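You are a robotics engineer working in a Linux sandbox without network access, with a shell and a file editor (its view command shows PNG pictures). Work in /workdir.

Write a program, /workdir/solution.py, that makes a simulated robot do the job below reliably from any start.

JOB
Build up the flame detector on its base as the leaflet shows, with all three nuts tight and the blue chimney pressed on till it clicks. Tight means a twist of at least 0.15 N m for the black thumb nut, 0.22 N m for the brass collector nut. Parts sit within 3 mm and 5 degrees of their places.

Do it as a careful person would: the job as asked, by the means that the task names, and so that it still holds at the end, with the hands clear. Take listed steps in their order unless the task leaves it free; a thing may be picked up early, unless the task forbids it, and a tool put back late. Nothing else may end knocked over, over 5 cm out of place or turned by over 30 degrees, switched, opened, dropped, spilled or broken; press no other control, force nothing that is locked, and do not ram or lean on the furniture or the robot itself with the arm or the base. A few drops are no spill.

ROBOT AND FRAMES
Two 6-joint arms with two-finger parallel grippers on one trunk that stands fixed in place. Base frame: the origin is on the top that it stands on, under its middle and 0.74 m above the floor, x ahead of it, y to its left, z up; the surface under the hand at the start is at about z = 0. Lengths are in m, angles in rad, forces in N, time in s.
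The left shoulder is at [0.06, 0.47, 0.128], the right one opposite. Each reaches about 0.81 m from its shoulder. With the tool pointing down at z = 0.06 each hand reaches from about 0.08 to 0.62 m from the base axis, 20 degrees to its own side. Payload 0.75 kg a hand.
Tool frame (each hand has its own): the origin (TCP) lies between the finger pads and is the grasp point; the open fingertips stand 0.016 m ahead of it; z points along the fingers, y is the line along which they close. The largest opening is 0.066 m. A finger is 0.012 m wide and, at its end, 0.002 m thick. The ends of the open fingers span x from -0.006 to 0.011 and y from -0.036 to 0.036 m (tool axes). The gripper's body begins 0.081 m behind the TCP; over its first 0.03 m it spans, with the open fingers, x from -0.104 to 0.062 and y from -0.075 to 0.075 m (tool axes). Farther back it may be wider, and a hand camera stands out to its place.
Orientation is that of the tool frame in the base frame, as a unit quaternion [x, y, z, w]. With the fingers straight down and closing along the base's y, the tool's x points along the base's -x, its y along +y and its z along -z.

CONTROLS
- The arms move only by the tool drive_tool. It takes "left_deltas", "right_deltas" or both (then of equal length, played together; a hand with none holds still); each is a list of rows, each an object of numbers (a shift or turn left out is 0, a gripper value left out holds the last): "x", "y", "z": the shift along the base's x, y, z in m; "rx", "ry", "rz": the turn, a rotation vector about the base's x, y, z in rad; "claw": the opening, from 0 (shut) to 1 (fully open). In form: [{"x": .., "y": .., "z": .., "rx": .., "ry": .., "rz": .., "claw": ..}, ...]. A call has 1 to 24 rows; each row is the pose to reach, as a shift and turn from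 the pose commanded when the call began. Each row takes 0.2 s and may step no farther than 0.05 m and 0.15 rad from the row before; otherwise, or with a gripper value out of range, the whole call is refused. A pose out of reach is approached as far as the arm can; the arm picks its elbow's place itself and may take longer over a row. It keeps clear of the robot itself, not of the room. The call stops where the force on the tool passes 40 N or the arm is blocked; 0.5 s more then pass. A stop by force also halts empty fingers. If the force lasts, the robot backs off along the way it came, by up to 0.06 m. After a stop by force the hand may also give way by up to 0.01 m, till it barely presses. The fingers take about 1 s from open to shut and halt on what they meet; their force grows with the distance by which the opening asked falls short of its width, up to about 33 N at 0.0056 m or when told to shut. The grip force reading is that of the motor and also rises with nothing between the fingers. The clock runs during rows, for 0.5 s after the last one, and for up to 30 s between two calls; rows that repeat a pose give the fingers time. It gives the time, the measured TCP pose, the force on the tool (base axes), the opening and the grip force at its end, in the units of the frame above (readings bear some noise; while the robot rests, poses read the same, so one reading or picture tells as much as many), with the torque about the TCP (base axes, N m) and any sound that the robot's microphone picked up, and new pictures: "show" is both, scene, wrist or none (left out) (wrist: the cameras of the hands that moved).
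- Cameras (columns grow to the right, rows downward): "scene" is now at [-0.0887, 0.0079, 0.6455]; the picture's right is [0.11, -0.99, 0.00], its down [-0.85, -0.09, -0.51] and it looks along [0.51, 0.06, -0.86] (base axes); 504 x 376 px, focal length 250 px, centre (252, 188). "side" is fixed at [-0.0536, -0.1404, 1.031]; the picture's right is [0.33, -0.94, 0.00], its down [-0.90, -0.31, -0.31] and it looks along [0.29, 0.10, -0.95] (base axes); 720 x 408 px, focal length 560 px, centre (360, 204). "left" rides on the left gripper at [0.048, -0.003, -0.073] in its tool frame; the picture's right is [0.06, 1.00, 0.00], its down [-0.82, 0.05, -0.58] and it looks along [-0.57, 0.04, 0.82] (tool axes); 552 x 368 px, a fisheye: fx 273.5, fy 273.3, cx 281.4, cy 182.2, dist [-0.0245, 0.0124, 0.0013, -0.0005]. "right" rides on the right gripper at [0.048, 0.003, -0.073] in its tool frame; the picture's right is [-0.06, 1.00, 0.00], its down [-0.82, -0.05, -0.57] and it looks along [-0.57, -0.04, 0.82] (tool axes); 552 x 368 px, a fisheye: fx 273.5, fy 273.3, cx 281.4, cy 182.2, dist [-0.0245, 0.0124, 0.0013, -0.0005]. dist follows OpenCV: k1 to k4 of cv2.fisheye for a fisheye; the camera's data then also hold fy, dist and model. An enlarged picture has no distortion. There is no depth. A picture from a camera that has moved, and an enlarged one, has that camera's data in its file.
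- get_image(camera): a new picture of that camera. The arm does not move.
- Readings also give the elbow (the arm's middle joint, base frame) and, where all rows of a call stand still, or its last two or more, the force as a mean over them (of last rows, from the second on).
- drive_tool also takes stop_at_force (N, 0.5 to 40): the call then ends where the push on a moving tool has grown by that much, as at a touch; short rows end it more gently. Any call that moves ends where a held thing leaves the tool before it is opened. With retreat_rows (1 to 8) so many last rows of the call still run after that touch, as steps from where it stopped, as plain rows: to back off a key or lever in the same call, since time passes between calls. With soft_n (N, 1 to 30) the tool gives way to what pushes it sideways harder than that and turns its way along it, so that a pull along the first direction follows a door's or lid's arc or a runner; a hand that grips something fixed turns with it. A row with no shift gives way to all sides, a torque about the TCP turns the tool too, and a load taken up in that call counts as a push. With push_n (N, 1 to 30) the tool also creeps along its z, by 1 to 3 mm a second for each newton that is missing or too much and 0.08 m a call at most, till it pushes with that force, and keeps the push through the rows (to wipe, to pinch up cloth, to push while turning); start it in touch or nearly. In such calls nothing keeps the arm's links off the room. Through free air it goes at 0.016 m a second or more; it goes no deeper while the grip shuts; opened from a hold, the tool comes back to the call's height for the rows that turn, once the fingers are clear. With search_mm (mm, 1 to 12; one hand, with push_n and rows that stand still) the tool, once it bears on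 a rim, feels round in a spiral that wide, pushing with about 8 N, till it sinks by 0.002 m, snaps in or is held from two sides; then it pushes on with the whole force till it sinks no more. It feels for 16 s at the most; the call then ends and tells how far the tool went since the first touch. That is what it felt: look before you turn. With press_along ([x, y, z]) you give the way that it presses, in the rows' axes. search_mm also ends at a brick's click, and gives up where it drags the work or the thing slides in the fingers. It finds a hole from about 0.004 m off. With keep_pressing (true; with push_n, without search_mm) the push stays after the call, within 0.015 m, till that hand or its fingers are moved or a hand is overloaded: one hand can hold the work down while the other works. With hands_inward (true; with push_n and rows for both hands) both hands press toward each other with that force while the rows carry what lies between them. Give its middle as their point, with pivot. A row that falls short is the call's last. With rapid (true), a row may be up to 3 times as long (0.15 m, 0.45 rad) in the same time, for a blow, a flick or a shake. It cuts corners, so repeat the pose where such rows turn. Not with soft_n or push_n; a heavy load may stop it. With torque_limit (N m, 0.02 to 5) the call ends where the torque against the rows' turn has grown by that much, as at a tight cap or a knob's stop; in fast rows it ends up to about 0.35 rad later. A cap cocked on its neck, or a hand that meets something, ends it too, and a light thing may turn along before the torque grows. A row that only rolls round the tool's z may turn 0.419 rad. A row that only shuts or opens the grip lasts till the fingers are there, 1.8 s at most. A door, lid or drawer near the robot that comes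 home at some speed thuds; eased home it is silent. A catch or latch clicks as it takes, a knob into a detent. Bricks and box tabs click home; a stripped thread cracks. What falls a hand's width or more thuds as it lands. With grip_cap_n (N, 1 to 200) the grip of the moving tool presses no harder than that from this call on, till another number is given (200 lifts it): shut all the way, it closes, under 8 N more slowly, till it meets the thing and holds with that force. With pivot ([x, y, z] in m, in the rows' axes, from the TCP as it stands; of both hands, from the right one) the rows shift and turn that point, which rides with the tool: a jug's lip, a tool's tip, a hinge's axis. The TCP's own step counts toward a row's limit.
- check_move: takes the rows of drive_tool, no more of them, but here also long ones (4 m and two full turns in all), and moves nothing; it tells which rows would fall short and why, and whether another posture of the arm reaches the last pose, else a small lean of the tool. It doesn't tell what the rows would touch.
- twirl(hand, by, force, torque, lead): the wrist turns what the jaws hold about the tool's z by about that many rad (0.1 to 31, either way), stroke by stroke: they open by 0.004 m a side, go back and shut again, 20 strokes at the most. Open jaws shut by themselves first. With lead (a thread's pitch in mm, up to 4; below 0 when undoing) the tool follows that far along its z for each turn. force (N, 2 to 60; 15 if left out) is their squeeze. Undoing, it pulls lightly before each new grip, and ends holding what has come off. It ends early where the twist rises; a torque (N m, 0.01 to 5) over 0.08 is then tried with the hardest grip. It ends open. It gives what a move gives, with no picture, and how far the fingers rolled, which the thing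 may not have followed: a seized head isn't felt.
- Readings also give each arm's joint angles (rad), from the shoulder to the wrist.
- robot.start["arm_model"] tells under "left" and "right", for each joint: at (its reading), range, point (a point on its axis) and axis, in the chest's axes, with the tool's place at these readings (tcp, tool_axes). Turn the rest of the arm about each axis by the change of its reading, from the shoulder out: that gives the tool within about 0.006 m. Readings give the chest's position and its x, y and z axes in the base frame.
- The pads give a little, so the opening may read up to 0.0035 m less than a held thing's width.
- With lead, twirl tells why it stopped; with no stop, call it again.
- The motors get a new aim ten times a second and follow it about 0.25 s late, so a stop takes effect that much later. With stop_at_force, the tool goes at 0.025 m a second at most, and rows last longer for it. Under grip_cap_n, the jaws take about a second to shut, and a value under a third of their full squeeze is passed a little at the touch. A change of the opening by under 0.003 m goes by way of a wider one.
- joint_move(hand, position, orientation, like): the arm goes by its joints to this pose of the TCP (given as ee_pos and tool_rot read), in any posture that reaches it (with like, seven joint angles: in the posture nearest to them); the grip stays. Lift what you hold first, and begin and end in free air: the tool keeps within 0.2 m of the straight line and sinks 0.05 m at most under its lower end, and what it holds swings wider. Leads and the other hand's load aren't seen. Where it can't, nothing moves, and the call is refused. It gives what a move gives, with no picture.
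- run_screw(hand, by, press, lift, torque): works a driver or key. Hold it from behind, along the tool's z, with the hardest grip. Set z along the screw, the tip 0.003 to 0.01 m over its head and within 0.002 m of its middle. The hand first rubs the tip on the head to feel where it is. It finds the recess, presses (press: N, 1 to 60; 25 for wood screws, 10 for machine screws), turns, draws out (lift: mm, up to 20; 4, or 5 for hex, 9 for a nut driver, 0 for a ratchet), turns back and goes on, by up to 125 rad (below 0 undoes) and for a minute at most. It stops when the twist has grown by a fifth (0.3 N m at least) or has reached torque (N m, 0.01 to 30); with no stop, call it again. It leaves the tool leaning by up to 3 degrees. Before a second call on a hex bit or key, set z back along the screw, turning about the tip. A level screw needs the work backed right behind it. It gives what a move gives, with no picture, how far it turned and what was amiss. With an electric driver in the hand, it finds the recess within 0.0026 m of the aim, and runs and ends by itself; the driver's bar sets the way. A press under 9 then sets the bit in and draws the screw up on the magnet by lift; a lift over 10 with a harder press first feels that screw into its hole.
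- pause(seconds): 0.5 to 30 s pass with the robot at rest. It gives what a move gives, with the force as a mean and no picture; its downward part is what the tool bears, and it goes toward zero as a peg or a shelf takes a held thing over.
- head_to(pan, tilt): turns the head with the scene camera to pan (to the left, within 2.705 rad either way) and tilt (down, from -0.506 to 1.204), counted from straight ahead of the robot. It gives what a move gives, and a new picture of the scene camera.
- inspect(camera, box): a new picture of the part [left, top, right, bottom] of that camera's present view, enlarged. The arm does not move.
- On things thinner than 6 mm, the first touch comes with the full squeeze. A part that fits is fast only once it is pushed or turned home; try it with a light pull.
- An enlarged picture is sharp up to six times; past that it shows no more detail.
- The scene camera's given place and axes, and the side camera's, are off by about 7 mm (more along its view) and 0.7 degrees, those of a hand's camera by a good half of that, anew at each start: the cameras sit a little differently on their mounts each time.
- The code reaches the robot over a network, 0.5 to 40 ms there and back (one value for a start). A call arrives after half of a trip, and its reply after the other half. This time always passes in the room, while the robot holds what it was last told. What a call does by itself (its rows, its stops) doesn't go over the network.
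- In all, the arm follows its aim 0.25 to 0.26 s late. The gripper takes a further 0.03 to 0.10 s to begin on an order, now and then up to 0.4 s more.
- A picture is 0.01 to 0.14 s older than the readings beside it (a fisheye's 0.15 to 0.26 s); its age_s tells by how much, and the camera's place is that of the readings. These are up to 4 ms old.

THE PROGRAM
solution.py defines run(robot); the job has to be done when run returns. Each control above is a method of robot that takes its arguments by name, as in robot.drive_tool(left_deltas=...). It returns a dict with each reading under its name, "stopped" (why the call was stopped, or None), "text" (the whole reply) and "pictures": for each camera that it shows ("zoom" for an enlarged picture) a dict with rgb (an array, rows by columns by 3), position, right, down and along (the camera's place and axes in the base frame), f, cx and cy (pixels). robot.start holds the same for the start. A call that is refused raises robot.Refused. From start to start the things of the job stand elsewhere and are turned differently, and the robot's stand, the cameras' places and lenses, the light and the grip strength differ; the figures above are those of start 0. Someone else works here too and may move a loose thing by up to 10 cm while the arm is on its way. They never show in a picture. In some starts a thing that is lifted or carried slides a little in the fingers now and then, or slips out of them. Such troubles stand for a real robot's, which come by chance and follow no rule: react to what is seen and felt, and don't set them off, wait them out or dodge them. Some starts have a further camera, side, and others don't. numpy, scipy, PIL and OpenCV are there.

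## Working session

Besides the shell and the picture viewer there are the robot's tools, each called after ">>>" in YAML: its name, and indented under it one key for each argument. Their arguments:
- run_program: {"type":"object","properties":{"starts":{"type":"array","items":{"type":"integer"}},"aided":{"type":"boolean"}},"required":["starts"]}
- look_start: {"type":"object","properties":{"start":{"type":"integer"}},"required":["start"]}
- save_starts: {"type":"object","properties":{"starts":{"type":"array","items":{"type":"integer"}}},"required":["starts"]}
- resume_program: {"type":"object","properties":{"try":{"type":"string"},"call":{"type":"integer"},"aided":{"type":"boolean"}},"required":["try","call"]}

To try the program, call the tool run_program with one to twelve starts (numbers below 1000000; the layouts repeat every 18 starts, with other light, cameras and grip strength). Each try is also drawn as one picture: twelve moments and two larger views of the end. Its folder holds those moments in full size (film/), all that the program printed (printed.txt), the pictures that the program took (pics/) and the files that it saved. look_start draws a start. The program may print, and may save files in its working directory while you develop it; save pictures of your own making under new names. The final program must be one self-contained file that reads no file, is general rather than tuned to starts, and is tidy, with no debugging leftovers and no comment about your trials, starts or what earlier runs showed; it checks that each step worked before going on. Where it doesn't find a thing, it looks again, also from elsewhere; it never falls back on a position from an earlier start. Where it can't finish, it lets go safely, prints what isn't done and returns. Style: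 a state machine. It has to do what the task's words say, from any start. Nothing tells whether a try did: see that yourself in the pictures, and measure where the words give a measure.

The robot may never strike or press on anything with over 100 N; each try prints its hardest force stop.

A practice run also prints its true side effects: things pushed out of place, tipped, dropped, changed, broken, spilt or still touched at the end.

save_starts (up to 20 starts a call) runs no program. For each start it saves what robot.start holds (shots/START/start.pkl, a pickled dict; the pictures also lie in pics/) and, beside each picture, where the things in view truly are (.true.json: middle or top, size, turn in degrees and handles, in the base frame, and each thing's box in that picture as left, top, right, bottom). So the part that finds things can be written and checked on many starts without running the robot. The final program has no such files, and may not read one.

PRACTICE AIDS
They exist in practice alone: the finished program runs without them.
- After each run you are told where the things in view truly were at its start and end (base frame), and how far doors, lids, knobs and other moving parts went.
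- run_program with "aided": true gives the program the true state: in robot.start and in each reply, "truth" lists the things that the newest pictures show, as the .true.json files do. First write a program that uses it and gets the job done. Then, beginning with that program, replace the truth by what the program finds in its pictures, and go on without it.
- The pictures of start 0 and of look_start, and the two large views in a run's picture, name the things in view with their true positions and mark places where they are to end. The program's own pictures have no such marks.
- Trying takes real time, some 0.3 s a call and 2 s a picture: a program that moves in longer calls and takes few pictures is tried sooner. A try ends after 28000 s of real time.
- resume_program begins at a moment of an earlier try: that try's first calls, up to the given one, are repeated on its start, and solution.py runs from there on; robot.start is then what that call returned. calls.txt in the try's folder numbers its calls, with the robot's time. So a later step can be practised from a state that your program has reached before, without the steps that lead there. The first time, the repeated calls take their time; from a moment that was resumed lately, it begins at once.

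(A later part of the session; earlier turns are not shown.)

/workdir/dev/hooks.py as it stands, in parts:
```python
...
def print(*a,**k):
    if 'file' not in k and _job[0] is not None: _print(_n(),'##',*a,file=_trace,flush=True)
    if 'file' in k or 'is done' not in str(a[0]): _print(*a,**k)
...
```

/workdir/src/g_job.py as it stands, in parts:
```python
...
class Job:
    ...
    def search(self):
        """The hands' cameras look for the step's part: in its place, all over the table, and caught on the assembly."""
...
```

>>> run_program:
  starts: [110,111,112,113,114,115,116,117,118,119]

```text
start 110: the program ran to its end; ended at 1600 s after 805 calls; force stops 0; side effects: none; picture: runs/022_start110/film.png
truly, at the start (base frame, m): flame jet middle [0.336, 0.107, 0.02], turned -70.0 degrees; red gasket middle [0.221, 0.35, 0.019], turned -82.0 degrees; detector housing middle [0.353, 0.442, 0.03], turned 103.0 degrees; white insulator middle [0.07, -0.218, 0.006], turned 37.0 degrees; collector tube middle [0.129, -0.039, 0.033], turned 30.0 degrees; white insulator middle [0.141, -0.337, 0.006], turned 73.0 degrees; black thumb nut middle [0.388, 0.004, 0.007], turned 172.0 degrees; black thumb nut middle [0.169, -0.055, 0.007], turned 176.0 degrees; brass collector nut middle [0.135, -0.183, 0.017], turned -74.0 degrees; blue chimney middle [0.352, -0.202, 0.014], turned 96.0 degrees; detector base middle [0.255, 0.06, 0.03], turned -90.0 degrees; detector leaflet middle [0.546, -0.16, 0.133], turned -83.0 degrees; collector board middle [0.26, -0.19, 0.016], turned -90.0 degrees; housing board middle [0.262, 0.318, 0.013], turned -82.0 degrees; teal t-shirt middle [0.558, 0.241, 0.054]; white laundry tub middle [0.56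, 0.23, 0.038], turned -90.0 degrees
truly, at the end (base frame, m): flame jet middle [0.253, 0.062, 0.052], turned -95.0 degrees; red gasket middle [0.254, 0.063, 0.045], turned -91.0 degrees; detector housing middle [0.251, 0.063, 0.072], turned -92.0 degrees; white insulator middle [0.253, 0.063, 0.1], turned 173.0 degrees; collector tube middle [0.253, 0.063, 0.1], turned 72.0 degrees; white insulator middle [0.253, 0.063, 0.114], turned -63.0 degrees; black thumb nut middle [0.262, 0.11, 0.059], turned 73.0 degrees; black thumb nut middle [0.26, 0.014, 0.059], turned 126.0 degrees; brass collector nut middle [0.253, 0.063, 0.107], turned -129.0 degrees; blue chimney middle [0.253, 0.063, 0.138], turned -11.0 degrees; housing board middle [0.262, 0.318, 0.013], turned -82.0 degrees; collector board middle [0.258, -0.19, 0.016], turned -90.0 degrees; teal t-shirt middle [0.558, 0.241, 0.054]; detector base middle [0.253, 0.062, 0.03], turned -91.0 degrees; white laundry tub middle [0.56, 0.23, 0.038], turned -90.0 degrees; detector leaflet middle [0.546, -0.16, 0.133], turned -83.0 degrees
Step 1 is done: the flame jet is in its place.
Step 2 is done: the red gasket is in its place.
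Step 3: the part slipped out of the fingers.
Step 3 is done: the detector housing is in its place.
The black thumb nut is tight, at 0.21 N m.
Step 4 is done: the black thumb nut is in its place.
The black thumb nut is tight, at 0.20 N m.
Step 5 is done: the black thumb nut is in its place.
Step 6 is done: the white insulator is in its place.
Step 7 is done: the collector tube is in its place.
Step 8 is done: the white insulator is in its place.
The brass collector nut is tight, at 0.38 N m.
Step 9 is done: the brass collector nut is in its place.
Step 10 is done: the blue chimney is in its place.
The flame detector is built up.

start 111: the program ran to its end; ended at 1374 s after 686 calls; force stops 0; side effects: none; picture: runs/022_start111/film.png
truly, at the start (base frame, m): flame jet middle [0.32, 0.282, 0.02], turned -34.0 degrees; red gasket middle [0.174, 0.313, 0.019], turned -90.0 degrees; detector housing middle [0.1, 0.109, 0.026], turned 99.0 degrees; white insulator middle [0.01, -0.218, 0.006], turned 75.0 degrees; collector tube middle [0.32, -0.142, 0.033], turned 85.0 degrees; white insulator middle [0.323, -0.312, 0.006], turned 161.0 degrees; black thumb nut middle [0.251, -0.231, 0.017], turned 49.0 degrees; black thumb nut middle [0.275, -0.361, 0.007], turned -82.0 degrees; brass collector nut middle [0.16, -0.265, 0.027], turned -33.0 degrees; blue chimney middle [0.171, -0.378, 0.014], turned 84.0 degrees; detector leaflet middle [0.463, -0.191, 0.133], turned -87.0 degrees; detector base middle [0.205, 0.01, 0.03], turned -90.0 degrees; teal t-shirt middle [0.508, 0.191, 0.054]; collector board middle [0.21, -0.24, 0.016], turned -90.0 degrees; white laundry tub middle [0.51, 0.18, 0.038], turned -90.0 degrees; housing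 board middle [0.21, 0.275, 0.013], turned -90.0 degrees
truly, at the end (base frame, m): flame jet middle [0.205, 0.01, 0.052], turned 13.0 degrees; red gasket middle [0.204, 0.01, 0.045], turned -91.0 degrees; detector housing middle [0.203, 0.01, 0.072], turned -91.0 degrees; white insulator middle [0.204, 0.009, 0.1], turned 89.0 degrees; collector tube middle [0.204, 0.009, 0.1], turned 63.0 degrees; white insulator middle [0.205, 0.01, 0.114], turned 69.0 degrees; black thumb nut middle [0.212, -0.039, 0.059], turned 54.0 degrees; black thumb nut middle [0.213, 0.057, 0.059], turned -105.0 degrees; brass collector nut middle [0.205, 0.01, 0.107], turned 58.0 degrees; blue chimney middle [0.205, 0.01, 0.138], turned -168.0 degrees; housing board middle [0.21, 0.275, 0.013], turned -90.0 degrees; collector board middle [0.21, -0.24, 0.016], turned -90.0 degrees; detector leaflet middle [0.463, -0.191, 0.133], turned -87.0 degrees; teal t-shirt middle [0.508, 0.191, 0.054]; white laundry tub middle [0.51, 0.18, 0.038], turned -90.0 degrees
Step 1 is done: the flame jet is in its place.
Step 2 is done: the red gasket is in its place.
Step 3 is done: the detector housing is in its place.
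The black thumb nut is tight, at 0.22 N m.
Step 4 is done: the black thumb nut is in its place.
The black thumb nut is tight, at 0.26 N m.
Step 5 is done: the black thumb nut is in its place.
Step 6 is done: the white insulator is in its place.
Step 7 is done: the collector tube is in its place.
Step 8 is done: the white insulator is in its place.
The brass collector nut is tight, at 0.35 N m.
Step 9 is done: the brass collector nut is in its place.
Step 10 is done: the blue chimney is in its place.
The flame detector is built up.

start 112: the program ran to its end; ended at 2010 s after 852 calls; force stops 0; side effects: none; picture: runs/022_start112/film.png
truly, at the start (base frame, m): flame jet middle [0.37, -0.068, 0.02], turned -60.0 degrees; red gasket middle [0.224, 0.348, 0.019], turned -90.0 degrees; detector housing middle [0.335, 0.273, 0.036], turned 44.0 degrees; white insulator middle [0.27, -0.346, 0.006], turned 155.0 degrees; collector tube middle [0.133, -0.039, 0.033], turned 59.0 degrees; white insulator middle [0.248, -0.153, 0.016], turned -171.0 degrees; black thumb nut middle [0.187, -0.233, 0.017], turned -84.0 degrees; black thumb nut middle [0.35, -0.32, 0.011], turned -157.0 degrees; brass collector nut middle [0.187, -0.139, 0.027], turned 45.0 degrees; blue chimney middle [0.126, -0.189, 0.014], turned -5.0 degrees; detector base middle [0.255, 0.06, 0.03], turned -90.0 degrees; collector board middle [0.26, -0.19, 0.016], turned -90.0 degrees; detector leaflet middle [0.527, -0.178, 0.133], turned -101.0 degrees; teal t-shirt middle [0.558, 0.241, 0.054]; housing board middle [0.26, 0.31, 0.013], turned -90.0 degrees; white laundry tub middle [0.56, 0.23, 0.038], turned -90.0 degrees
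truly, at the end (base frame, m): flame jet middle [0.254, 0.06, 0.052], turned -16.0 degrees; red gasket middle [0.255, 0.06, 0.045], turned -90.0 degrees; detector housing middle [0.253, 0.06, 0.072], turned -90.0 degrees; white insulator middle [0.254, 0.059, 0.114], turned 172.0 degrees; collector tube middle [0.254, 0.059, 0.1], turned 41.0 degrees; white insulator middle [0.254, 0.06, 0.1], turned 33.0 degrees; black thumb nut middle [0.263, 0.012, 0.059], turned -143.0 degrees; black thumb nut middle [0.263, 0.108, 0.059], turned -54.0 degrees; brass collector nut middle [0.04, 0.065, 0.019], turned -101.0 degrees; blue chimney middle [0.126, -0.189, 0.014], turned -5.0 degrees; housing board middle [0.26, 0.31, 0.013], turned -90.0 degrees; collector board middle [0.26, -0.19, 0.016], turned -90.0 degrees; teal t-shirt middle [0.558, 0.241, 0.054]; detector leaflet middle [0.535, -0.179, 0.133], turned -99.0 degrees; white laundry tub middle [0.56, 0.23, 0.038], turned -90.0 degrees; detector base middle [0.255, 0.06, 0.03], turned -90.0 degrees
Step 1 is done: the flame jet is in its place.
Step 2 is done: the red gasket is in its place.
Step 3 is done: the detector housing is in its place.
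Step 4: no hand can get at the black thumb nut.
The black thumb nut is tight, at 0.20 N m.
Step 4 is done: the black thumb nut is in its place.
The black thumb nut is tight, at 0.24 N m.
Step 5 is done: the black thumb nut is in its place.
Step 6 is done: the white insulator is in its place.
Step 7: no hand can get at the collector tube.
Step 7 is done: the collector tube is in its place.
Step 8 is done: the white insulator is in its place.
Step 9: the brass collector nut is not to be seen in the fingers.
Step 9: the brass collector nut is not to be seen in the fingers.
Step 9: the brass collector nut is not to be seen in the fingers.
Step 9: the part slipped out of the fingers.
Step 9: no hand can get at the brass collector nut.
Step 8 is done: the white insulator is in its place.
Step 9: no hand can get at the brass collector nut.
Step 9: no hand can get at the brass collector nut.
Step 9: no hand can get at the brass collector nut.
Step 9: the brass collector nut is not where it was seen.
Step 9: the brass collector nut is not where it was seen.
Step 8 is done: the white insulator is in its place.
Step 9: the fingers met something on their way to the brass collector nut.
No brass collector nut is to be seen.
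Step 9: the fingers met something on their way to the brass collector nut.
Step 9: no hand can get at the brass collector nut.
Step 9: no hand can get at the brass collector nut.
Not done: brass collector nut, blue chimney

start 113: the program ran to its end; ended at 1301 s after 641 calls; force stops 0; side effects: none; picture: runs/022_start113/film.png
truly, at the start (base frame, m): flame jet middle [0.169, 0.314, 0.02], turned -72.0 degrees; red gasket middle [0.223, 0.244, 0.019], turned -89.0 degrees; detector housing middle [0.137, 0.095, 0.031], turned -127.0 degrees; white insulator middle [0.369, -0.04, 0.006], turned 173.0 degrees; collector tube middle [0.359, 0.048, 0.033], turned -71.0 degrees; white insulator middle [0.147, -0.153, 0.006], turned 16.0 degrees; black thumb nut middle [0.136, -0.312, 0.007], turned -157.0 degrees; black thumb nut middle [0.376, -0.083, 0.007], turned -111.0 degrees; brass collector nut middle [0.265, -0.2, 0.027], turned 4.0 degrees; blue chimney middle [0.257, -0.261, 0.024], turned -180.0 degrees; housing board middle [0.26, 0.207, 0.013], turned -89.0 degrees; detector base middle [0.255, -0.04, 0.03], turned -90.0 degrees; teal t-shirt middle [0.558, 0.141, 0.054]; detector leaflet middle [0.532, -0.248, 0.133], turned -88.0 degrees; collector board middle [0.26, -0.29, 0.016], turned -90.0 degrees; white laundry tub middle [0.56, 0.13, 0.038], turned -90.0 degrees
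truly, at the end (base frame, m): flame jet middle [0.254, -0.041, 0.052], turned -61.0 degrees; red gasket middle [0.254, -0.041, 0.045], turned -91.0 degrees; detector housing middle [0.253, -0.041, 0.072], turned -91.0 degrees; white insulator middle [0.254, -0.041, 0.114], turned 123.0 degrees; collector tube middle [0.254, -0.041, 0.1], turned -116.0 degrees; white insulator middle [0.255, -0.041, 0.1], turned 19.0 degrees; black thumb nut middle [0.261, -0.089, 0.059], turned -106.0 degrees; black thumb nut middle [0.262, 0.007, 0.059], turned -179.0 degrees; brass collector nut middle [0.255, -0.041, 0.107], turned 143.0 degrees; blue chimney middle [0.255, -0.041, 0.138], turned 179.0 degrees; collector board middle [0.26, -0.29, 0.016], turned -90.0 degrees; housing board middle [0.26, 0.207, 0.013], turned -89.0 degrees; detector leaflet middle [0.532, -0.248, 0.133], turned -88.0 degrees
Step 1 is done: the flame jet is in its place.
Step 2 is done: the red gasket is in its place.
Step 3 is done: the detector housing is in its place.
The black thumb nut is tight, at 0.21 N m.
Step 4 is done: the black thumb nut is in its place.
The black thumb nut is tight, at 0.23 N m.
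Step 5 is done: the black thumb nut is in its place.
Step 6 is done: the white insulator is in its place.
Step 7 is done: the collector tube is in its place.
Step 8 is done: the white insulator is in its place.
The brass collector nut is tight, at 0.32 N m.
Step 9 is done: the brass collector nut is in its place.
Step 10 is done: the blue chimney is in its place.
The flame detector is built up.

start 114: the program ran to its end; ended at 1424 s after 707 calls; force stops 0; side effects: none; picture: runs/022_start114/film.png
truly, at the start (base frame, m): flame jet middle [0.367, 0.123, 0.02], turned -130.0 degrees; red gasket middle [0.221, 0.304, 0.019], turned -94.0 degrees; detector housing middle [0.348, 0.263, 0.034], turned -121.0 degrees; white insulator middle [0.173, -0.204, 0.012], turned -92.0 degrees; collector tube middle [0.068, -0.288, 0.033], turned -148.0 degrees; white insulator middle [0.366, -0.157, 0.006], turned 155.0 degrees; black thumb nut middle [0.336, -0.097, 0.007], turned 178.0 degrees; black thumb nut middle [0.273, -0.229, 0.017], turned 141.0 degrees; brass collector nut middle [0.328, -0.369, 0.022], turned 15.0 degrees; blue chimney middle [0.24, -0.389, 0.011], turned -2.0 degrees; collector board middle [0.26, -0.24, 0.016], turned -90.0 degrees; detector base middle [0.255, 0.01, 0.03], turned -90.0 degrees; detector leaflet middle [0.554, -0.2, 0.133], turned -100.0 degrees; housing board middle [0.254, 0.264, 0.013], turned -94.0 degrees; teal t-shirt middle [0.558, 0.191, 0.054]; white laundry tub middle [0.56, 0.18, 0.038], turned -90.0 degrees
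truly, at the end (base frame, m): flame jet middle [0.252, 0.01, 0.052], turned -106.0 degrees; red gasket middle [0.253, 0.01, 0.045], turned -92.0 degrees; detector housing middle [0.251, 0.01, 0.072], turned -92.0 degrees; white insulator middle [0.253, 0.011, 0.114], turned -120.0 degrees; collector tube middle [0.253, 0.01, 0.1], turned -158.0 degrees; white insulator middle [0.253, 0.011, 0.1], turned -152.0 degrees; black thumb nut middle [0.262, 0.057, 0.059], turned 105.0 degrees; black thumb nut middle [0.259, -0.039, 0.059], turned 72.0 degrees; brass collector nut middle [0.253, 0.01, 0.107], turned 111.0 degrees; blue chimney middle [0.253, 0.01, 0.138], turned -159.0 degrees; housing board middle [0.254, 0.264, 0.013], turned -94.0 degrees; collector board middle [0.26, -0.24, 0.016], turned -90.0 degrees; detector leaflet middle [0.554, -0.2, 0.133], turned -100.0 degrees; teal t-shirt middle [0.558, 0.191, 0.054]
Step 1 is done: the flame jet is in its place.
Step 2 is done: the red gasket is in its place.
Step 3 is done: the detector housing is in its place.
The black thumb nut is tight, at 0.23 N m.
Step 4 is done: the black thumb nut is in its place.
The black thumb nut is tight, at 0.20 N m.
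Step 5 is done: the black thumb nut is in its place.
Step 6 is done: the white insulator is in its place.
Step 7 is done: the collector tube is in its place.
The white insulator does not sit right.
Step 8 is done: the white insulator is in its place.
The brass collector nut is tight, at 0.37 N m.
Step 9 is done: the brass collector nut is in its place.
Step 10 is done: the blue chimney is in its place.
The flame detector is built up.

start 115: the program ran to its end; ended at 1388 s after 683 calls; force stops 0; side effects: none; picture: runs/022_start115/film.png
truly, at the start (base frame, m): flame jet middle [0.145, 0.227, 0.02], turned 10.0 degrees; red gasket middle [0.234, 0.357, 0.019], turned -97.0 degrees; detector housing middle [0.338, 0.227, 0.036], turned 158.0 degrees; white insulator middle [0.386, -0.127, 0.006], turned -172.0 degrees; collector tube middle [0.163, -0.133, 0.012], turned -68.0 degrees; white insulator middle [0.348, -0.241, 0.011], turned 80.0 degrees; black thumb nut middle [0.367, -0.199, 0.007], turned -179.0 degrees; black thumb nut middle [0.306, -0.081, 0.017], turned 155.0 degrees; brass collector nut middle [0.182, -0.278, 0.027], turned -101.0 degrees; blue chimney middle [0.349, 0.03, 0.014], turned 64.0 degrees; detector base middle [0.255, 0.06, 0.03], turned -90.0 degrees; collector board middle [0.26, -0.19, 0.016], turned -90.0 degrees; detector leaflet middle [0.555, -0.16, 0.133], turned -101.0 degrees; housing board middle [0.265, 0.315, 0.013], turned -97.0 degrees; teal t-shirt middle [0.558, 0.241, 0.054]; white laundry tub middle [0.56, 0.23, 0.038], turned -90.0 degrees
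truly, at the end (base frame, m): flame jet middle [0.255, 0.061, 0.052], turned 30.0 degrees; red gasket middle [0.255, 0.061, 0.045], turned -90.0 degrees; detector housing middle [0.252, 0.06, 0.072], turned -90.0 degrees; white insulator middle [0.254, 0.061, 0.1], turned -51.0 degrees; collector tube middle [0.254, 0.06, 0.1], turned -101.0 degrees; white insulator middle [0.254, 0.061, 0.114], turned -157.0 degrees; black thumb nut middle [0.263, 0.013, 0.059], turned -135.0 degrees; black thumb nut middle [0.263, 0.109, 0.059], turned 173.0 degrees; brass collector nut middle [0.254, 0.06, 0.107], turned 155.0 degrees; blue chimney middle [0.254, 0.06, 0.138], turned 34.0 degrees; housing board middle [0.265, 0.315, 0.013], turned -97.0 degrees; collector board middle [0.26, -0.19, 0.016], turned -90.0 degrees; teal t-shirt middle [0.558, 0.241, 0.054]; white laundry tub middle [0.56, 0.23, 0.038], turned -90.0 degrees; detector base middle [0.255, 0.061, 0.03], turned -90.0 degrees; detector leaflet middle [0.555, -0.16, 0.133], turned -101.0 degrees
Step 1 is done: the flame jet is in its place.
Step 2 is done: the red gasket is in its place.
Step 3 is done: the detector housing is in its place.
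The black thumb nut is tight, at 0.21 N m.
Step 4 is done: the black thumb nut is in its place.
The black thumb nut is tight, at 0.19 N m.
Step 5 is done: the black thumb nut is in its place.
Step 6 is done: the white insulator is in its place.
Step 7 is done: the collector tube is in its place.
Step 8 is done: the white insulator is in its place.
The brass collector nut is tight, at 0.33 N m.
Step 9 is done: the brass collector nut is in its place.
Step 10 is done: the blue chimney is in its place.
The flame detector is built up.

start 116: the program ran to its end; ended at 1414 s after 701 calls; force stops 0; side effects: none; picture: runs/022_start116/film.png
truly, at the start (base frame, m): flame jet middle [0.155, 0.271, 0.02], turned 76.0 degrees; red gasket middle [0.224, 0.348, 0.019], turned -90.0 degrees; detector housing middle [0.149, 0.158, 0.026], turned 90.0 degrees; white insulator middle [0.058, -0.164, 0.006], turned 101.0 degrees; collector tube middle [0.184, -0.38, 0.033], turned -36.0 degrees; white insulator middle [0.136, -0.255, 0.006], turned -126.0 degrees; black thumb nut middle [0.392, 0.017, 0.007], turned 14.0 degrees; black thumb nut middle [0.209, -0.069, 0.007], turned 170.0 degrees; brass collector nut middle [0.375, -0.084, 0.019], turned 96.0 degrees; blue chimney middle [0.198, -0.322, 0.014], turned -13.0 degrees; collector board middle [0.26, -0.19, 0.016], turned -90.0 degrees; detector leaflet middle [0.532, -0.131, 0.133], turned -86.0 degrees; detector base middle [0.255, 0.06, 0.03], turned -90.0 degrees; housing board middle [0.26, 0.31, 0.013], turned -90.0 degrees; teal t-shirt middle [0.558, 0.241, 0.054]; white laundry tub middle [0.56, 0.23, 0.038], turned -90.0 degrees
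truly, at the end (base frame, m): flame jet middle [0.254, 0.061, 0.052], turned 89.0 degrees; red gasket middle [0.255, 0.061, 0.045], turned -90.0 degrees; detector housing middle [0.252, 0.061, 0.072], turned -91.0 degrees; white insulator middle [0.254, 0.06, 0.1], turned -91.0 degrees; collector tube middle [0.254, 0.061, 0.1], turned 158.0 degrees; white insulator middle [0.255, 0.06, 0.114], turned -68.0 degrees; black thumb nut middle [0.262, 0.012, 0.059], turned 95.0 degrees; black thumb nut middle [0.263, 0.108, 0.059], turned 176.0 degrees; brass collector nut middle [0.255, 0.061, 0.107], turned 20.0 degrees; blue chimney middle [0.255, 0.061, 0.138], turned 137.0 degrees; housing board middle [0.26, 0.31, 0.013], turned -90.0 degrees; collector board middle [0.26, -0.19, 0.016], turned -90.0 degrees; teal t-shirt middle [0.558, 0.241, 0.054]; white laundry tub middle [0.56, 0.23, 0.038], turned -90.0 degrees; detector base middle [0.254, 0.06, 0.03], turned -91.0 degrees; detector leaflet middle [0.532, -0.131, 0.133], turned -86.0 degrees
Step 1 is done: the flame jet is in its place.
Step 2 is done: the red gasket is in its place.
Step 3: the detector housing is not where it was seen.
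Step 3 is done: the detector housing is in its place.
The black thumb nut is tight, at 0.18 N m.
Step 4 is done: the black thumb nut is in its place.
The black thumb nut is tight, at 0.20 N m.
Step 5 is done: the black thumb nut is in its place.
Step 6 is done: the white insulator is in its place.
Step 7 is done: the collector tube is in its place.
Step 8 is done: the white insulator is in its place.
The brass collector nut is tight, at 0.34 N m.
Step 9 is done: the brass collector nut is in its place.
Step 10 is done: the blue chimney is in its place.
The flame detector is built up.

start 117: the program ran to its end; ended at 1269 s after 592 calls; force stops 0; side effects: none; picture: runs/022_start117/film.png
truly, at the start (base frame, m): flame jet middle [0.193, 0.207, 0.03], turned 47.0 degrees; red gasket middle [0.174, 0.298, 0.019], turned -90.0 degrees; detector housing middle [0.287, 0.33, 0.036], turned 103.0 degrees; white insulator middle [0.298, -0.257, 0.011], turned 161.0 degrees; collector tube middle [0.313, 0.004, 0.033], turned 103.0 degrees; white insulator middle [0.034, -0.227, 0.006], turned 157.0 degrees; black thumb nut middle [0.312, 0.104, 0.007], turned 170.0 degrees; black thumb nut middle [0.081, -0.051, 0.007], turned 105.0 degrees; brass collector nut middle [0.288, -0.309, 0.027], turned -168.0 degrees; blue chimney middle [0.328, -0.092, 0.014], turned 145.0 degrees; detector base middle [0.205, 0.01, 0.03], turned -90.0 degrees; housing board middle [0.21, 0.26, 0.013], turned -90.0 degrees; detector leaflet middle [0.512, -0.18, 0.133], turned -90.0 degrees; teal t-shirt middle [0.508, 0.191, 0.054]; collector board middle [0.21, -0.24, 0.016], turned -90.0 degrees; white laundry tub middle [0.51, 0.18, 0.038], turned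 -90.0 degrees
truly, at the end (base frame, m): flame jet middle [0.205, 0.009, 0.052], turned 15.0 degrees; red gasket middle [0.206, 0.01, 0.045], turned -90.0 degrees; detector housing middle [0.203, 0.009, 0.072], turned -90.0 degrees; white insulator middle [0.205, 0.009, 0.114], turned 135.0 degrees; collector tube middle [0.206, 0.009, 0.1], turned 133.0 degrees; white insulator middle [0.205, 0.009, 0.1], turned -180.0 degrees; black thumb nut middle [0.213, 0.057, 0.059], turned 158.0 degrees; black thumb nut middle [0.213, -0.039, 0.059], turned 40.0 degrees; brass collector nut middle [0.206, 0.009, 0.107], turned -150.0 degrees; blue chimney middle [0.206, 0.009, 0.138], turned 146.0 degrees; housing board middle [0.21, 0.26, 0.013], turned -90.0 degrees; collector board middle [0.21, -0.24, 0.016], turned -90.0 degrees; teal t-shirt middle [0.508, 0.191, 0.054]; detector leaflet middle [0.512, -0.18, 0.133], turned -90.0 degrees; white laundry tub middle [0.51, 0.18, 0.038], turned -90.0 degrees
Step 1 is done: the flame jet is in its place.
Step 2 is done: the red gasket is in its place.
Step 3 is done: the detector housing is in its place.
The black thumb nut is tight, at 0.22 N m.
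Step 4 is done: the black thumb nut is in its place.
The black thumb nut is tight, at 0.24 N m.
Step 5 is done: the black thumb nut is in its place.
Step 6 is done: the white insulator is in its place.
Step 7 is done: the collector tube is in its place.
Step 8 is done: the white insulator is in its place.
The brass collector nut is tight, at 0.33 N m.
Step 9 is done: the brass collector nut is in its place.
Step 10 is done: the blue chimney is in its place.
The flame detector is built up.

start 118: the program ran to its end; ended at 1352 s after 640 calls; force stops 0; side effects: none; picture: runs/022_start118/film.png
truly, at the start (base frame, m): flame jet middle [0.379, -0.069, 0.02], turned -61.0 degrees; red gasket middle [0.231, 0.24, 0.019], turned -89.0 degrees; detector housing middle [0.343, 0.254, 0.036], turned -76.0 degrees; white insulator middle [0.188, -0.396, 0.016], turned -17.0 degrees; collector tube middle [0.237, -0.247, 0.043], turned 99.0 degrees; white insulator middle [0.363, -0.425, 0.006], turned -129.0 degrees; black thumb nut middle [0.323, -0.24, 0.017], turned 1.0 degrees; black thumb nut middle [0.151, 0.035, 0.007], turned -27.0 degrees; brass collector nut middle [0.38, 0.022, 0.017], turned 151.0 degrees; blue chimney middle [0.163, -0.205, 0.014], turned 79.0 degrees; detector base middle [0.255, -0.04, 0.03], turned -90.0 degrees; housing board middle [0.267, 0.202, 0.013], turned -89.0 degrees; collector board middle [0.26, -0.29, 0.016], turned -90.0 degrees; detector leaflet middle [0.528, -0.254, 0.133], turned -93.0 degrees; teal t-shirt middle [0.558, 0.141, 0.054]; white laundry tub middle [0.56, 0.13, 0.038], turned -90.0 degrees
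truly, at the end (base frame, m): flame jet middle [0.254, -0.041, 0.052], turned -91.0 degrees; red gasket middle [0.254, -0.041, 0.045], turned -91.0 degrees; detector housing middle [0.252, -0.041, 0.072], turned -91.0 degrees; white insulator middle [0.254, -0.041, 0.114], turned -5.0 degrees; collector tube middle [0.254, -0.041, 0.1], turned 96.0 degrees; white insulator middle [0.254, -0.041, 0.1], turned -155.0 degrees; black thumb nut middle [0.261, -0.09, 0.059], turned -80.0 degrees; black thumb nut middle [0.262, 0.006, 0.059], turned -53.0 degrees; brass collector nut middle [0.254, -0.041, 0.107], turned -164.0 degrees; blue chimney middle [0.254, -0.041, 0.138], turned 122.0 degrees; collector board middle [0.26, -0.29, 0.016], turned -90.0 degrees; housing board middle [0.267, 0.202, 0.013], turned -89.0 degrees; detector leaflet middle [0.528, -0.254, 0.133], turned -93.0 degrees
Step 1 is done: the flame jet is in its place.
Step 2 is done: the red gasket is in its place.
Step 3 is done: the detector housing is in its place.
The black thumb nut is tight, at 0.24 N m.
Step 4 is done: the black thumb nut is in its place.
The black thumb nut is tight, at 0.23 N m.
Step 5 is done: the black thumb nut is in its place.
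Step 6 is done: the white insulator is in its place.
Step 7: the fingers missed the collector tube.
Step 7 is done: the collector tube is in its place.
Step 8 is done: the white insulator is in its place.
The brass collector nut is tight, at 0.32 N m.
Step 9 is done: the brass collector nut is in its place.
Step 10 is done: the blue chimney is in its place.
The flame detector is built up.

start 119: the program ran to its end; ended at 1290 s after 602 calls; force stops 0; side effects: none; picture: runs/022_start119/film.png
truly, at the start (base frame, m): flame jet middle [0.37, -0.036, 0.02], turned 54.0 degrees; red gasket middle [0.236, 0.353, 0.019], turned -93.0 degrees; detector housing middle [0.123, 0.329, 0.026], turned -92.0 degrees; white insulator middle [0.308, -0.2, 0.016], turned 97.0 degrees; collector tube middle [0.332, 0.066, 0.033], turned -129.0 degrees; white insulator middle [0.114, -0.316, 0.006], turned -164.0 degrees; black thumb nut middle [0.267, -0.348, 0.007], turned 117.0 degrees; black thumb nut middle [0.138, -0.098, 0.007], turned -28.0 degrees; brass collector nut middle [0.226, -0.061, 0.017], turned 44.0 degrees; blue chimney middle [0.265, -0.26, 0.024], turned 18.0 degrees; detector leaflet middle [0.522, -0.163, 0.133], turned -100.0 degrees; collector board middle [0.26, -0.19, 0.016], turned -90.0 degrees; detector base middle [0.255, 0.06, 0.03], turned -90.0 degrees; housing board middle [0.27, 0.313, 0.013], turned -93.0 degrees; teal t-shirt middle [0.558, 0.241, 0.054]; white laundry tub middle [0.56, 0.23, 0.038], turned -90.0 degrees
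truly, at the end (base frame, m): flame jet middle [0.254, 0.061, 0.052], turned 52.0 degrees; red gasket middle [0.255, 0.062, 0.045], turned -90.0 degrees; detector housing middle [0.252, 0.062, 0.072], turned -90.0 degrees; white insulator middle [0.254, 0.062, 0.114], turned 121.0 degrees; collector tube middle [0.254, 0.062, 0.1], turned -148.0 degrees; white insulator middle [0.254, 0.062, 0.1], turned 30.0 degrees; black thumb nut middle [0.262, 0.109, 0.059], turned 62.0 degrees; black thumb nut middle [0.262, 0.013, 0.059], turned -68.0 degrees; brass collector nut middle [0.254, 0.062, 0.107], turned 14.0 degrees; blue chimney middle [0.254, 0.062, 0.138], turned 32.0 degrees; housing board middle [0.27, 0.313, 0.013], turned -93.0 degrees; collector board middle [0.26, -0.19, 0.016], turned -90.0 degrees; teal t-shirt middle [0.558, 0.241, 0.054]; detector leaflet middle [0.522, -0.163, 0.133], turned -100.0 degrees; white laundry tub middle [0.56, 0.23, 0.038], turned -90.0 degrees; detector base middle [0.254, 0.061, 0.03], turned -90.0 degrees
Step 1 is done: the flame jet is in its place.
Step 2 is done: the red gasket is in its place.
Step 3: the left hand has come down on something.
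Step 3 is done: the detector housing is in its place.
The black thumb nut is tight, at 0.24 N m.
Step 4 is done: the black thumb nut is in its place.
The black thumb nut is tight, at 0.26 N m.
Step 5 is done: the black thumb nut is in its place.
Step 6 is done: the white insulator is in its place.
Step 7 is done: the collector tube is in its place.
Step 8 is done: the white insulator is in its place.
The brass collector nut is tight, at 0.34 N m.
Step 9 is done: the brass collector nut is in its place.
Step 10 is done: the blue chimney is in its place.
The flame detector is built up.
```

```bash
cd /workdir; cp solution.py dev/solution_022.py; ls runs/022_start112/pics | grep png | wc -l; awk '{printf "%s:%s:%s ", $1,$2,substr($4,1,2)}' runs/022_start112/calls.txt | cut -c5600-8400; echo; ls runs/022_start112/pics | grep png | sed -n '200,300p' | tr '\n' ' '; cat $(ls runs/022_start112/pics/*.json | sed -n 220p) | cut -c1-600
```

```text
350
443:974.4:dr 444:979.3:dr 445:980.3:he 446:980.3:in 447:980.4:in 448:980.4:in 449:980.4:in 450:980.4:in 451:980.4:in 452:996.2:dr 453:1001.1:dr 454:1001.1:in 455:1006.5:ch 456:1009.0:dr 457:1013.9:dr 458:1014.0:ch 459:1015.0:ch 460:1015.9:ch 461:1017.5:dr 462:1022.4:dr 463:1022.4:in 464:1024.7:dr 465:1028.6:dr 466:1029.7:dr 467:1030.8:dr 468:1032.6:dr 469:1032.6:in 470:1037.7:dr 471:1040.1:dr 472:1045.0:dr 473:1045.0:in 474:1045.0:in 475:1045.1:in 476:1045.1:in 477:1052.2:dr 478:1052.2:in 479:1052.2:in 480:1052.3:in 481:1052.3:in 482:1058.8:dr 483:1063.9:dr 484:1063.9:in 485:1063.9:in 486:1064.0:in 487:1064.0:in 488:1071.6:dr 489:1073.8:dr 490:1076.1:dr 491:1076.1:in 492:1076.1:in 493:1076.2:in 494:1076.2:in 495:1083.4:dr 496:1088.5:dr 497:1088.6:in 498:1092.4:ch 499:1096.4:dr 500:1096.4:in 501:1098.8:dr 502:1100.9:dr 503:1103.9:dr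 504:1105.0:dr 505:1106.7:dr 506:1106.7:in 507:1108.2:dr 508:1113.2:dr 509:1113.2:in 510:1113.2:in 511:1113.2:in 512:1113.3:in 513:1120.8:dr 514:1120.8:in 515:1120.8:in 516:1120.8:in 517:1120.8:in 518:1128.5:dr 519:1133.7:dr 520:1133.7:in 521:1133.7:in 522:1133.7:in 523:1133.8:in 524:1143.6:dr 525:1145.3:dr 526:1147.5:dr 527:1147.5:in 528:1147.5:in 529:1147.5:in 530:1147.6:in 531:1157.8:dr 532:1162.8:dr 533:1164.1:dr 534:1169.1:dr 535:1169.1:in 536:1174.7:ch 537:1177.9:dr 538:1177.9:in 539:1180.2:dr 540:1185.2:dr 541:1186.5:dr 542:1188.8:dr 543:1188.8:in 544:1190.5:dr 545:1195.4:dr 546:1196.2:dr 547:1201.2:dr 548:1201.2:in 549:1201.2:in 550:1201.2:in 551:1201.2:in 552:1209.0:dr 553:1211.6:dr 554:1216.7:dr 555:1221.7:dr 556:1222.7:he 557:1222.7:in 558:1222.7:in 559:1222.7:in 560:1222.8:in 561:1222.8:in 562:1222.8:in 563:1227.3:in 564:1232.9:dr 565:1235.5:dr 566:1240.6:dr 567:1240.6:in 568:1240.7:in 569:1240.7:in 570:1240.7:in 571:1248.9:dr 572:1251.5:dr 573:1256.7:dr 574:1261.7:dr 575:1262.7:he 576:1262.7:in 577:1262.7:in 578:1262.7:in 579:1262.8:in 580:1262.8:in 581:1262.8:in 582:1267.0:in 583:1272.5:dr 584:1275.3:dr 585:1280.4:dr 586:1280.5:in 587:1280.5:in 588:1280.5:in 589:1280.5:in 590:1288.9:dr 591:1291.5:dr 592:1293.1:dr 593:1295.2:dr 594:1296.8:dr 595:1301.7:dr 596:1306.6:dr 597:1307.6:he 598:1307.7:in 599:1307.7:in 600:1307.7:in 601:1307.7:in 602:1307.7:in 603:1307.8:in 604:1328.6:dr 605:1333.5:dr 606:1333.5:in 607:1337.6:ch 608:1339.9:dr 609:1342.0:dr 610:1346.9:dr 611:1351.3:dr 612:1351.3:in 613:1351.3:in 614:1351.4:in 615:1351.4:in 616:1362.8:dr 617:1362.8:in 618:1368.5:dr 619:1373.5:dr 620:1373.5:ch 621:1378.3:dr 622:1378.3:in 623:1378.6:in 624:1387.8:dr 625:1387.9:ch 626:1393.7:ch 627:1396.4:dr 628:1398.5:dr 629:1400.7:dr 630:1401.6:dr 631:1406.5:dr 632:1407.6:he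 633:1407.6:in 634:1407.6:in 635:1407.6:in 636:1407.6:in 637:1407.7:in 638:1407.7:in 639:1429.6:dr 640:1434.7:dr 641:1434.8:in 642:1441.0:dr 643:1441.0:

575_zoom.png 576_zoom.png 581_zoom.png 582_zoom.png 583_zoom.png 584_zoom.png 589_zoom.png 592_zoom.png 597_zoom.png 602_zoom.png 603_zoom.png 604_zoom.png 605_zoom.png 611_scene.png 612_zoom.png 613_zoom.png 614_zoom.png 615_zoom.png 616_zoom.png 617_zoom.png 618_zoom.png 622_zoom.png 623_zoom.png 624_zoom.png 625_zoom.png 630_scene.png 631_zoom.png 632_zoom.png 633_zoom.png 634_zoom.png 635_zoom.png 636_zoom.png 637_zoom.png 641_zoom.png 642_zoom.png 643_zoom.png 644_zoom.png 652_scene.png 653_zoom.png 654_zoom.png 655_zoom.png 656_zoom.png 657_zoom.png 658_zoom.png 661_zoom.png 667_zoom.png 668_zoom.png 669_zoom.png 670_zoom.png 672_zoom.png 678_zoom.png 679_zoom.png 688_scene.png 689_zoom.png 690_zoom.png 691_zoom.png 692_zoom.png 693_zoom.png 694_zoom.png 697_zoom.png 699_zoom.png 704_scene.png 705_zoom.png 706_zoom.png 707_zoom.png 708_zoom.png 709_zoom.png 710_zoom.png 713_zoom.png 718_scene.png 719_zoom.png 720_zoom.png 721_zoom.png 722_zoom.png 723_zoom.png 724_zoom.png 727_zoom.png 729_zoom.png 744_zoom.png 745_zoom.png 751_zoom.png 752_zoom.png 756_zoom.png 757_zoom.png 763_scene.png 764_zoom.png 765_zoom.png 766_zoom.png 767_zoom.png 768_zoom.png 769_zoom.png 772_zoom.png 775_zoom.png 781_zoom.png 782_zoom.png 783_zoom.png 784_zoom.png 787_zoom.png 792_zoom.png 793_zoom.png 799_zoom.png {"position": [0.2033, 0.4522, 0.2996], "right": [-0.0773, 0.9958, 0.048], "down": [0.8085, 0.0344, 0.5874], "along": [0.5834, 0.0842, -0.8079], "f": 770.3, "cx": 292.4, "cy": 411.0, "age_s": 0.204}
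```

View /workdir/runs/022_start112/film.png

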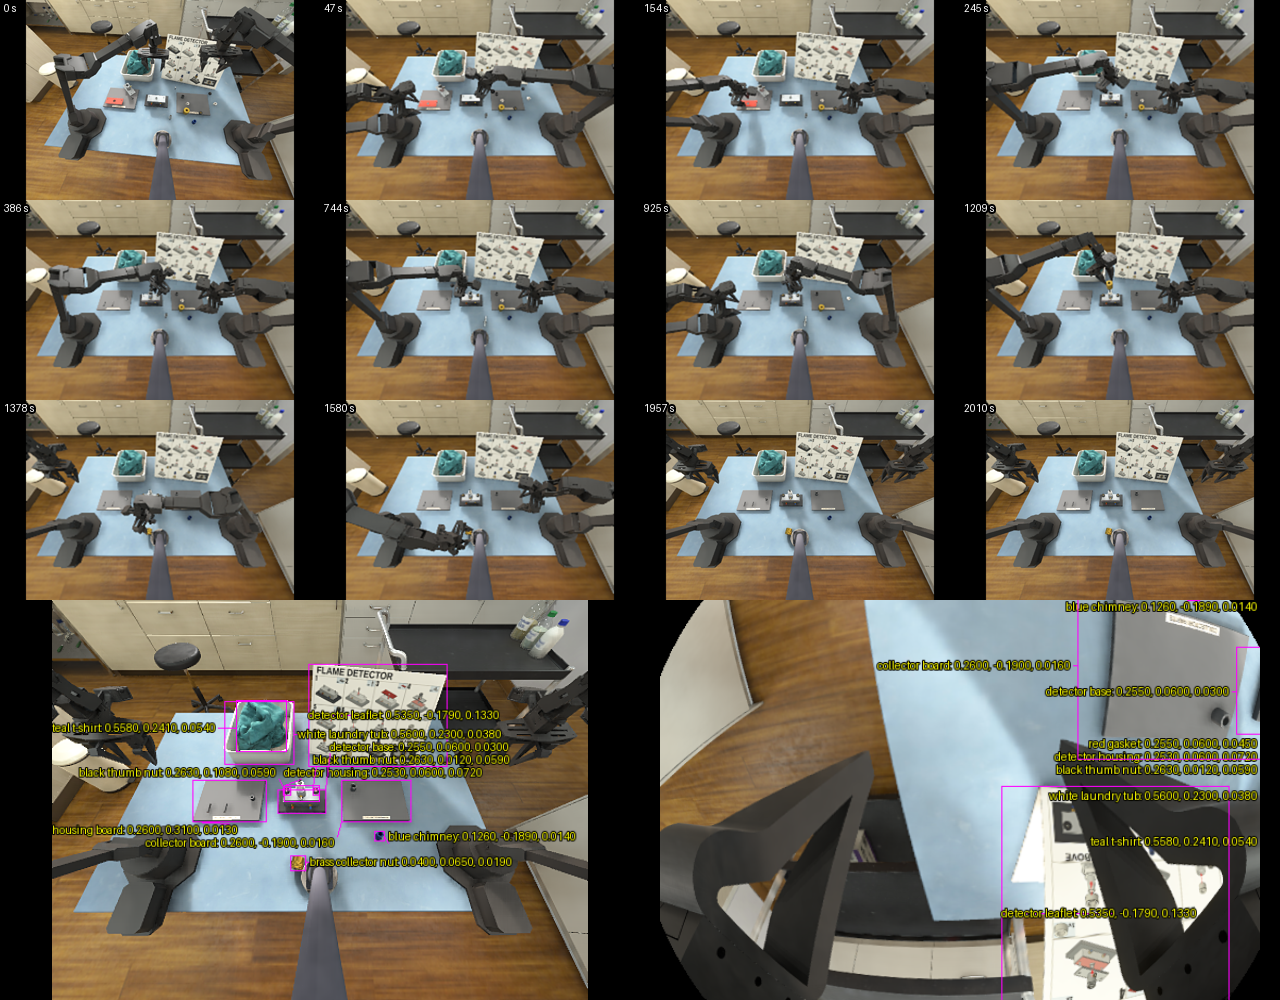

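```bash
cd /workdir/runs/022_start112/pics; python3 - <<'E'
import cv2,numpy as np
ids=[589,592,597,602,603,604,605,618,622,623,624,625,637,641,642,643,644,661]
ims=[]
for i in ids:
    im=cv2.imread(f'{i}_zoom.png'); im=cv2.resize(im,(320,320),interpolation=cv2.INTER_AREA); cv2.putText(im,str(i),(4,18),0,0.6,(0,255,255),2); ims.append(im)
cv2.imwrite('/tmp/m.png',np.vstack([np.hstack(ims[i:i+6]) for i in range(0,18,6)]))
E
```

```text
(no output)
```

View /tmp/m.png

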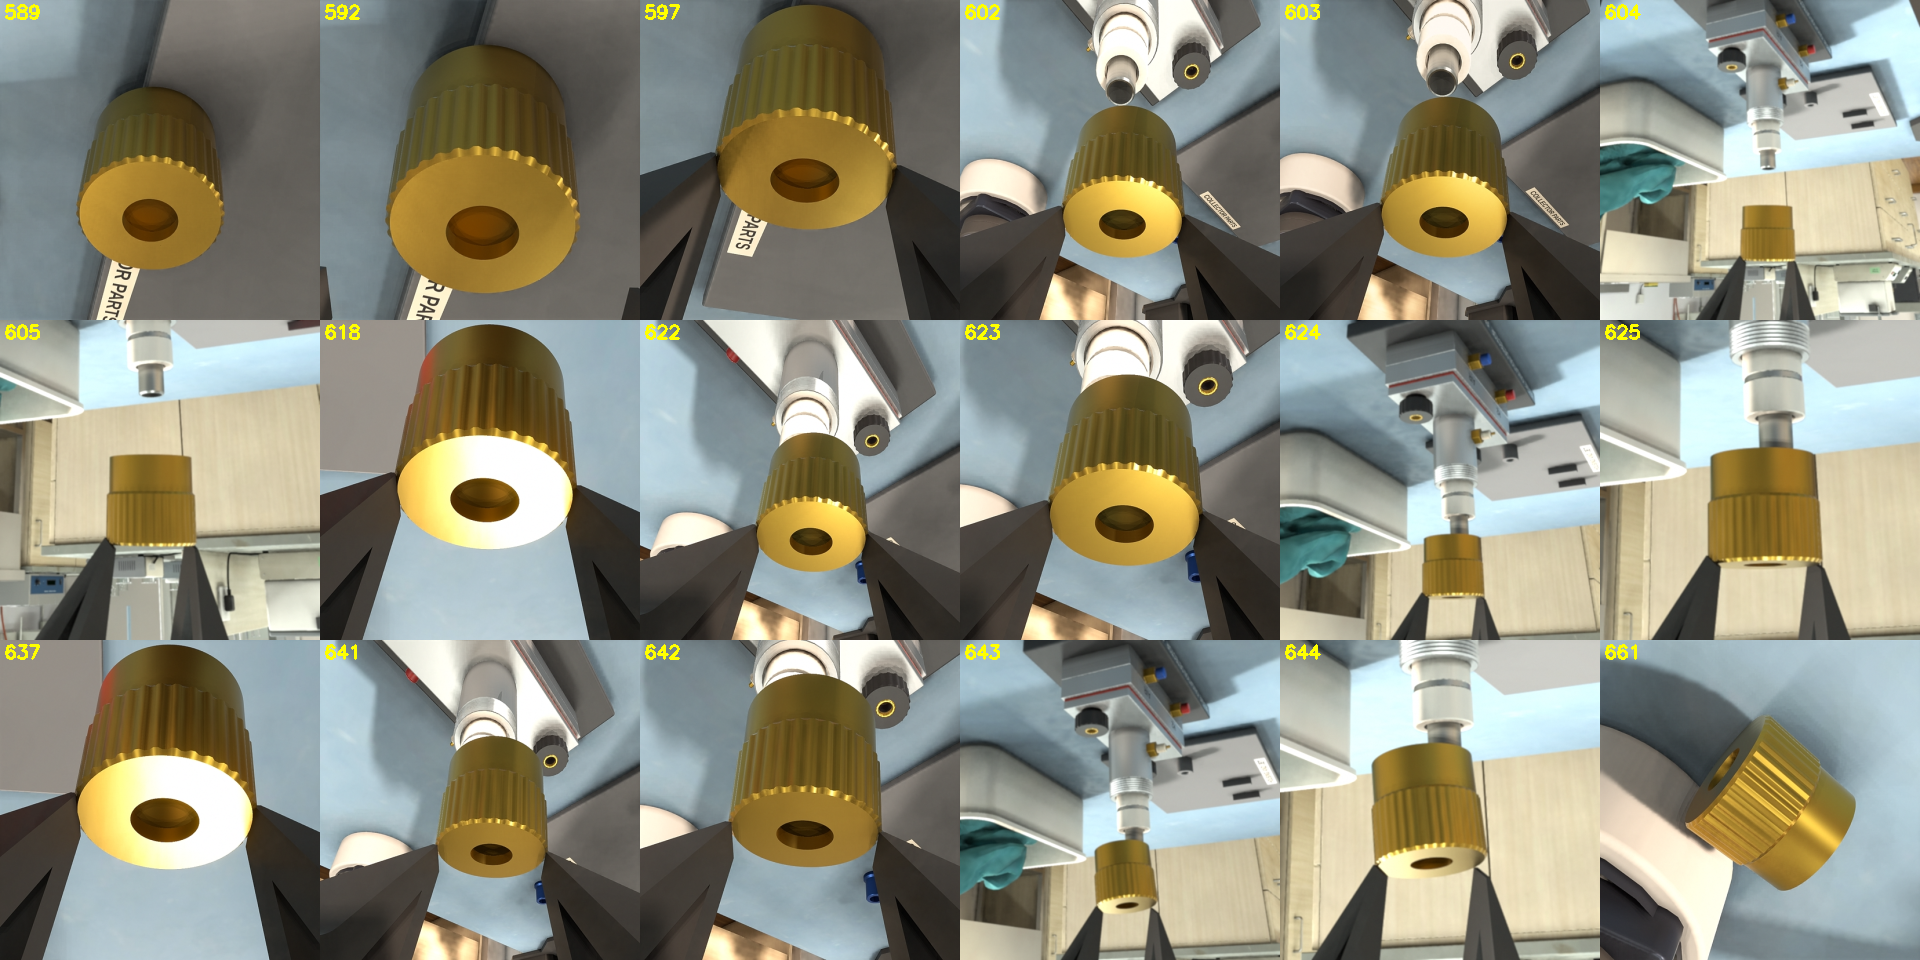

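```bash
cd /workdir; cat runs/01[6-9]*/trace.txt runs/02[01]*/trace.txt | grep "in hand" | sed 's/  */ /g' | sort -k4 -n | head -14 | cut -c1-150; cat runs/01[6-9]*/trace.txt runs/02[01]*/trace.txt | grep -c "in hand"; echo; python3 - <<'E'
import re,glob,numpy as np
for f in sorted(glob.glob('/workdir/runs/0*/trace.txt')):
    for l in open(f):
        m=re.search(r'(in hand|obs).*change \[(.*?)\] \[(.*?)\]',l)
        if m:
            d=np.array(m[2].split(),float); a=np.array(m[3].split(),float)
            if np.linalg.norm(d)>7 and f>'/workdir/runs/014': print(f.split('/')[3],re.sub(' +',' ',l)[:170].strip())
E
```

```text
112 in hand 0.23 held [2.9 0. 7.6] axis [ 0.1 -0. ] change [0. 0. 0.] [0. 0. 0.] w 0.0
421 in hand 0.29 held [ 0.7 -0.1 10.6] axis [11.9 -0. ] change [0. 0. 0.] [0. 0. 0.] w 10.7
242 in hand 0.30 held [-2.2 -0.6 13.2] axis [-53.8 -0.7] change [-1.1 -0.5 1.4] [0.1 0.1 0.7] w 20.3
45 in hand 0.39 held [3.3 0. 8.5] axis [0.1 0.4] change [ 1. -0.1 -2.6] [0.4 0.1 2.3] w 8.9
46 in hand 0.42 held [2.2 0. 9.4] axis [0. 0.1] change [-1.1 -0. -1.5] [ 0.1 -0.1 0.4] w 8.5
48 in hand 0.45 held [ 1. 0.2 10.1] axis [0.3 0.1] change [-0.6 0.1 -0.5] [ 0.1 -0.4 -0. ] w 9.0
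45 in hand 0.47 held [ 0.8 -0. 12.5] axis [ 0.3 -0.2] change [-1.8 0.1 0.8] [-0.2 -0.5 -0.5] w 8.9
462 in hand 0.47 held [-1.2 -0.2 6.8] axis [-10.6 -0.7] change [-3.9 0.5 0.2] [-0.7 -0.9 0.2] w 10.4
48 in hand 0.47 held [ 1.3 0.1 12.4] axis [-0.1 0.6] change [-1.2 -0.1 1.2] [ 0.6 0.1 -0.7] w 8.8
49 in hand 0.47 held [ 3.2 0.1 10. ] axis [-0.3 -0.2] change [ 0.7 0.1 -0.2] [-0.2 0.2 -0.5] w 9.0
44 in hand 0.48 held [ 1.2 0.1 11.3] axis [-0.2 0.7] change [-0. -0.2 0.6] [ 0.7 0.6 -0.3] w 9.0
442 in hand 0.48 held [ 1.8 -0.2 10.6] axis [21.2 0.8] change [-7.3 -0.9 -2.6] [ 0.7 -9.7 0.4] w 10.7
45 in hand 0.48 held [ 3.1 -0. 7.7] axis [ 0.5 -0.7] change [ 0.3 0.3 -4.3] [-0.8 -0.2 4.2] w 8.9
46 in hand 0.48 held [2.6 0.2 8.6] axis [ 0.2 -0.3] change [ 0.1 0.3 -0.9] [-0.3 0. -1. ] w 8.7
430

014_start29 106 obs [0.65, 0.84, (0.69, 0.57)] p [ 9.3 -18.1 89. ] tilt 22.6 yaw 1.0 change [-13.8 0.3 -4.2] [ -0.7 -21.2 1.1] TRUE [ 2. -9. 85.] yaw -3 tilt 23 base [255. 60.] -90
016_start24 122 obs [0.56, 0.81, (0.72, 0.68)] p [ 1.8 -0.1 52.3] tilt 10.2 yaw -2.0 change [-7.2 0.7 0.4] [ -0.8 -10.5 1.5] TRUE [-4. -2. 50.] yaw -1 tilt 10 base [255. 10.] -90
016_start24 135 obs [0.69, 0.8, (0.73, 0.69)] p [ 4. 0. 52.8] tilt 11.1 yaw -4.8 change [-11.7 -1.1 -0.1] [ -0.7 -11.1 3.9] TRUE [-2. -2. 51.] yaw -4 tilt 11 base [255. 10.] -90
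016_start26 442 in hand 0.48 held [ 1.8 -0.2 10.6] axis [21.2 0.8] change [-7.3 -0.9 -2.6] [ 0.7 -9.7 0.4] w 10.7
016_start31 501 in hand 0.55 held [ 2.6 -0.1 6.3] axis [31.1 -0. ] change [-17.2 -0.1 -7.9] [ 0. -20.7 0. ] w 10.5
016_start31 515 obs [0.54, 0.47, (0.42, 0.32)] p [ 9.5 1.3 105.5] tilt 10.7 yaw -165.0 change [ 8.9 -1.1 4.6] [0.7 9.7 0.7] TRUE [ 6. -1. 103.2] yaw 169 tilt 11 base [255. 61.] -90
017_start47 125 obs [0.6, 0.78, (0.63, 0.59)] p [ 13.7 -18.1 89.1] tilt 28.0 yaw 4.1 change [-16.9 -0.2 -6.6] [ 0.5 -27. -0.3] TRUE [ 3. -9. 84.] yaw -3 tilt 28 base [255. 60.] -90
020_start101 110 obs [0.67, 0.85, (0.68, 0.63)] p [ 4.6 -21. 89.6] tilt 25.2 yaw 1.5 change [-15.7 0.3 -6.4] [ -0.1 -23.5 -0.8]
```

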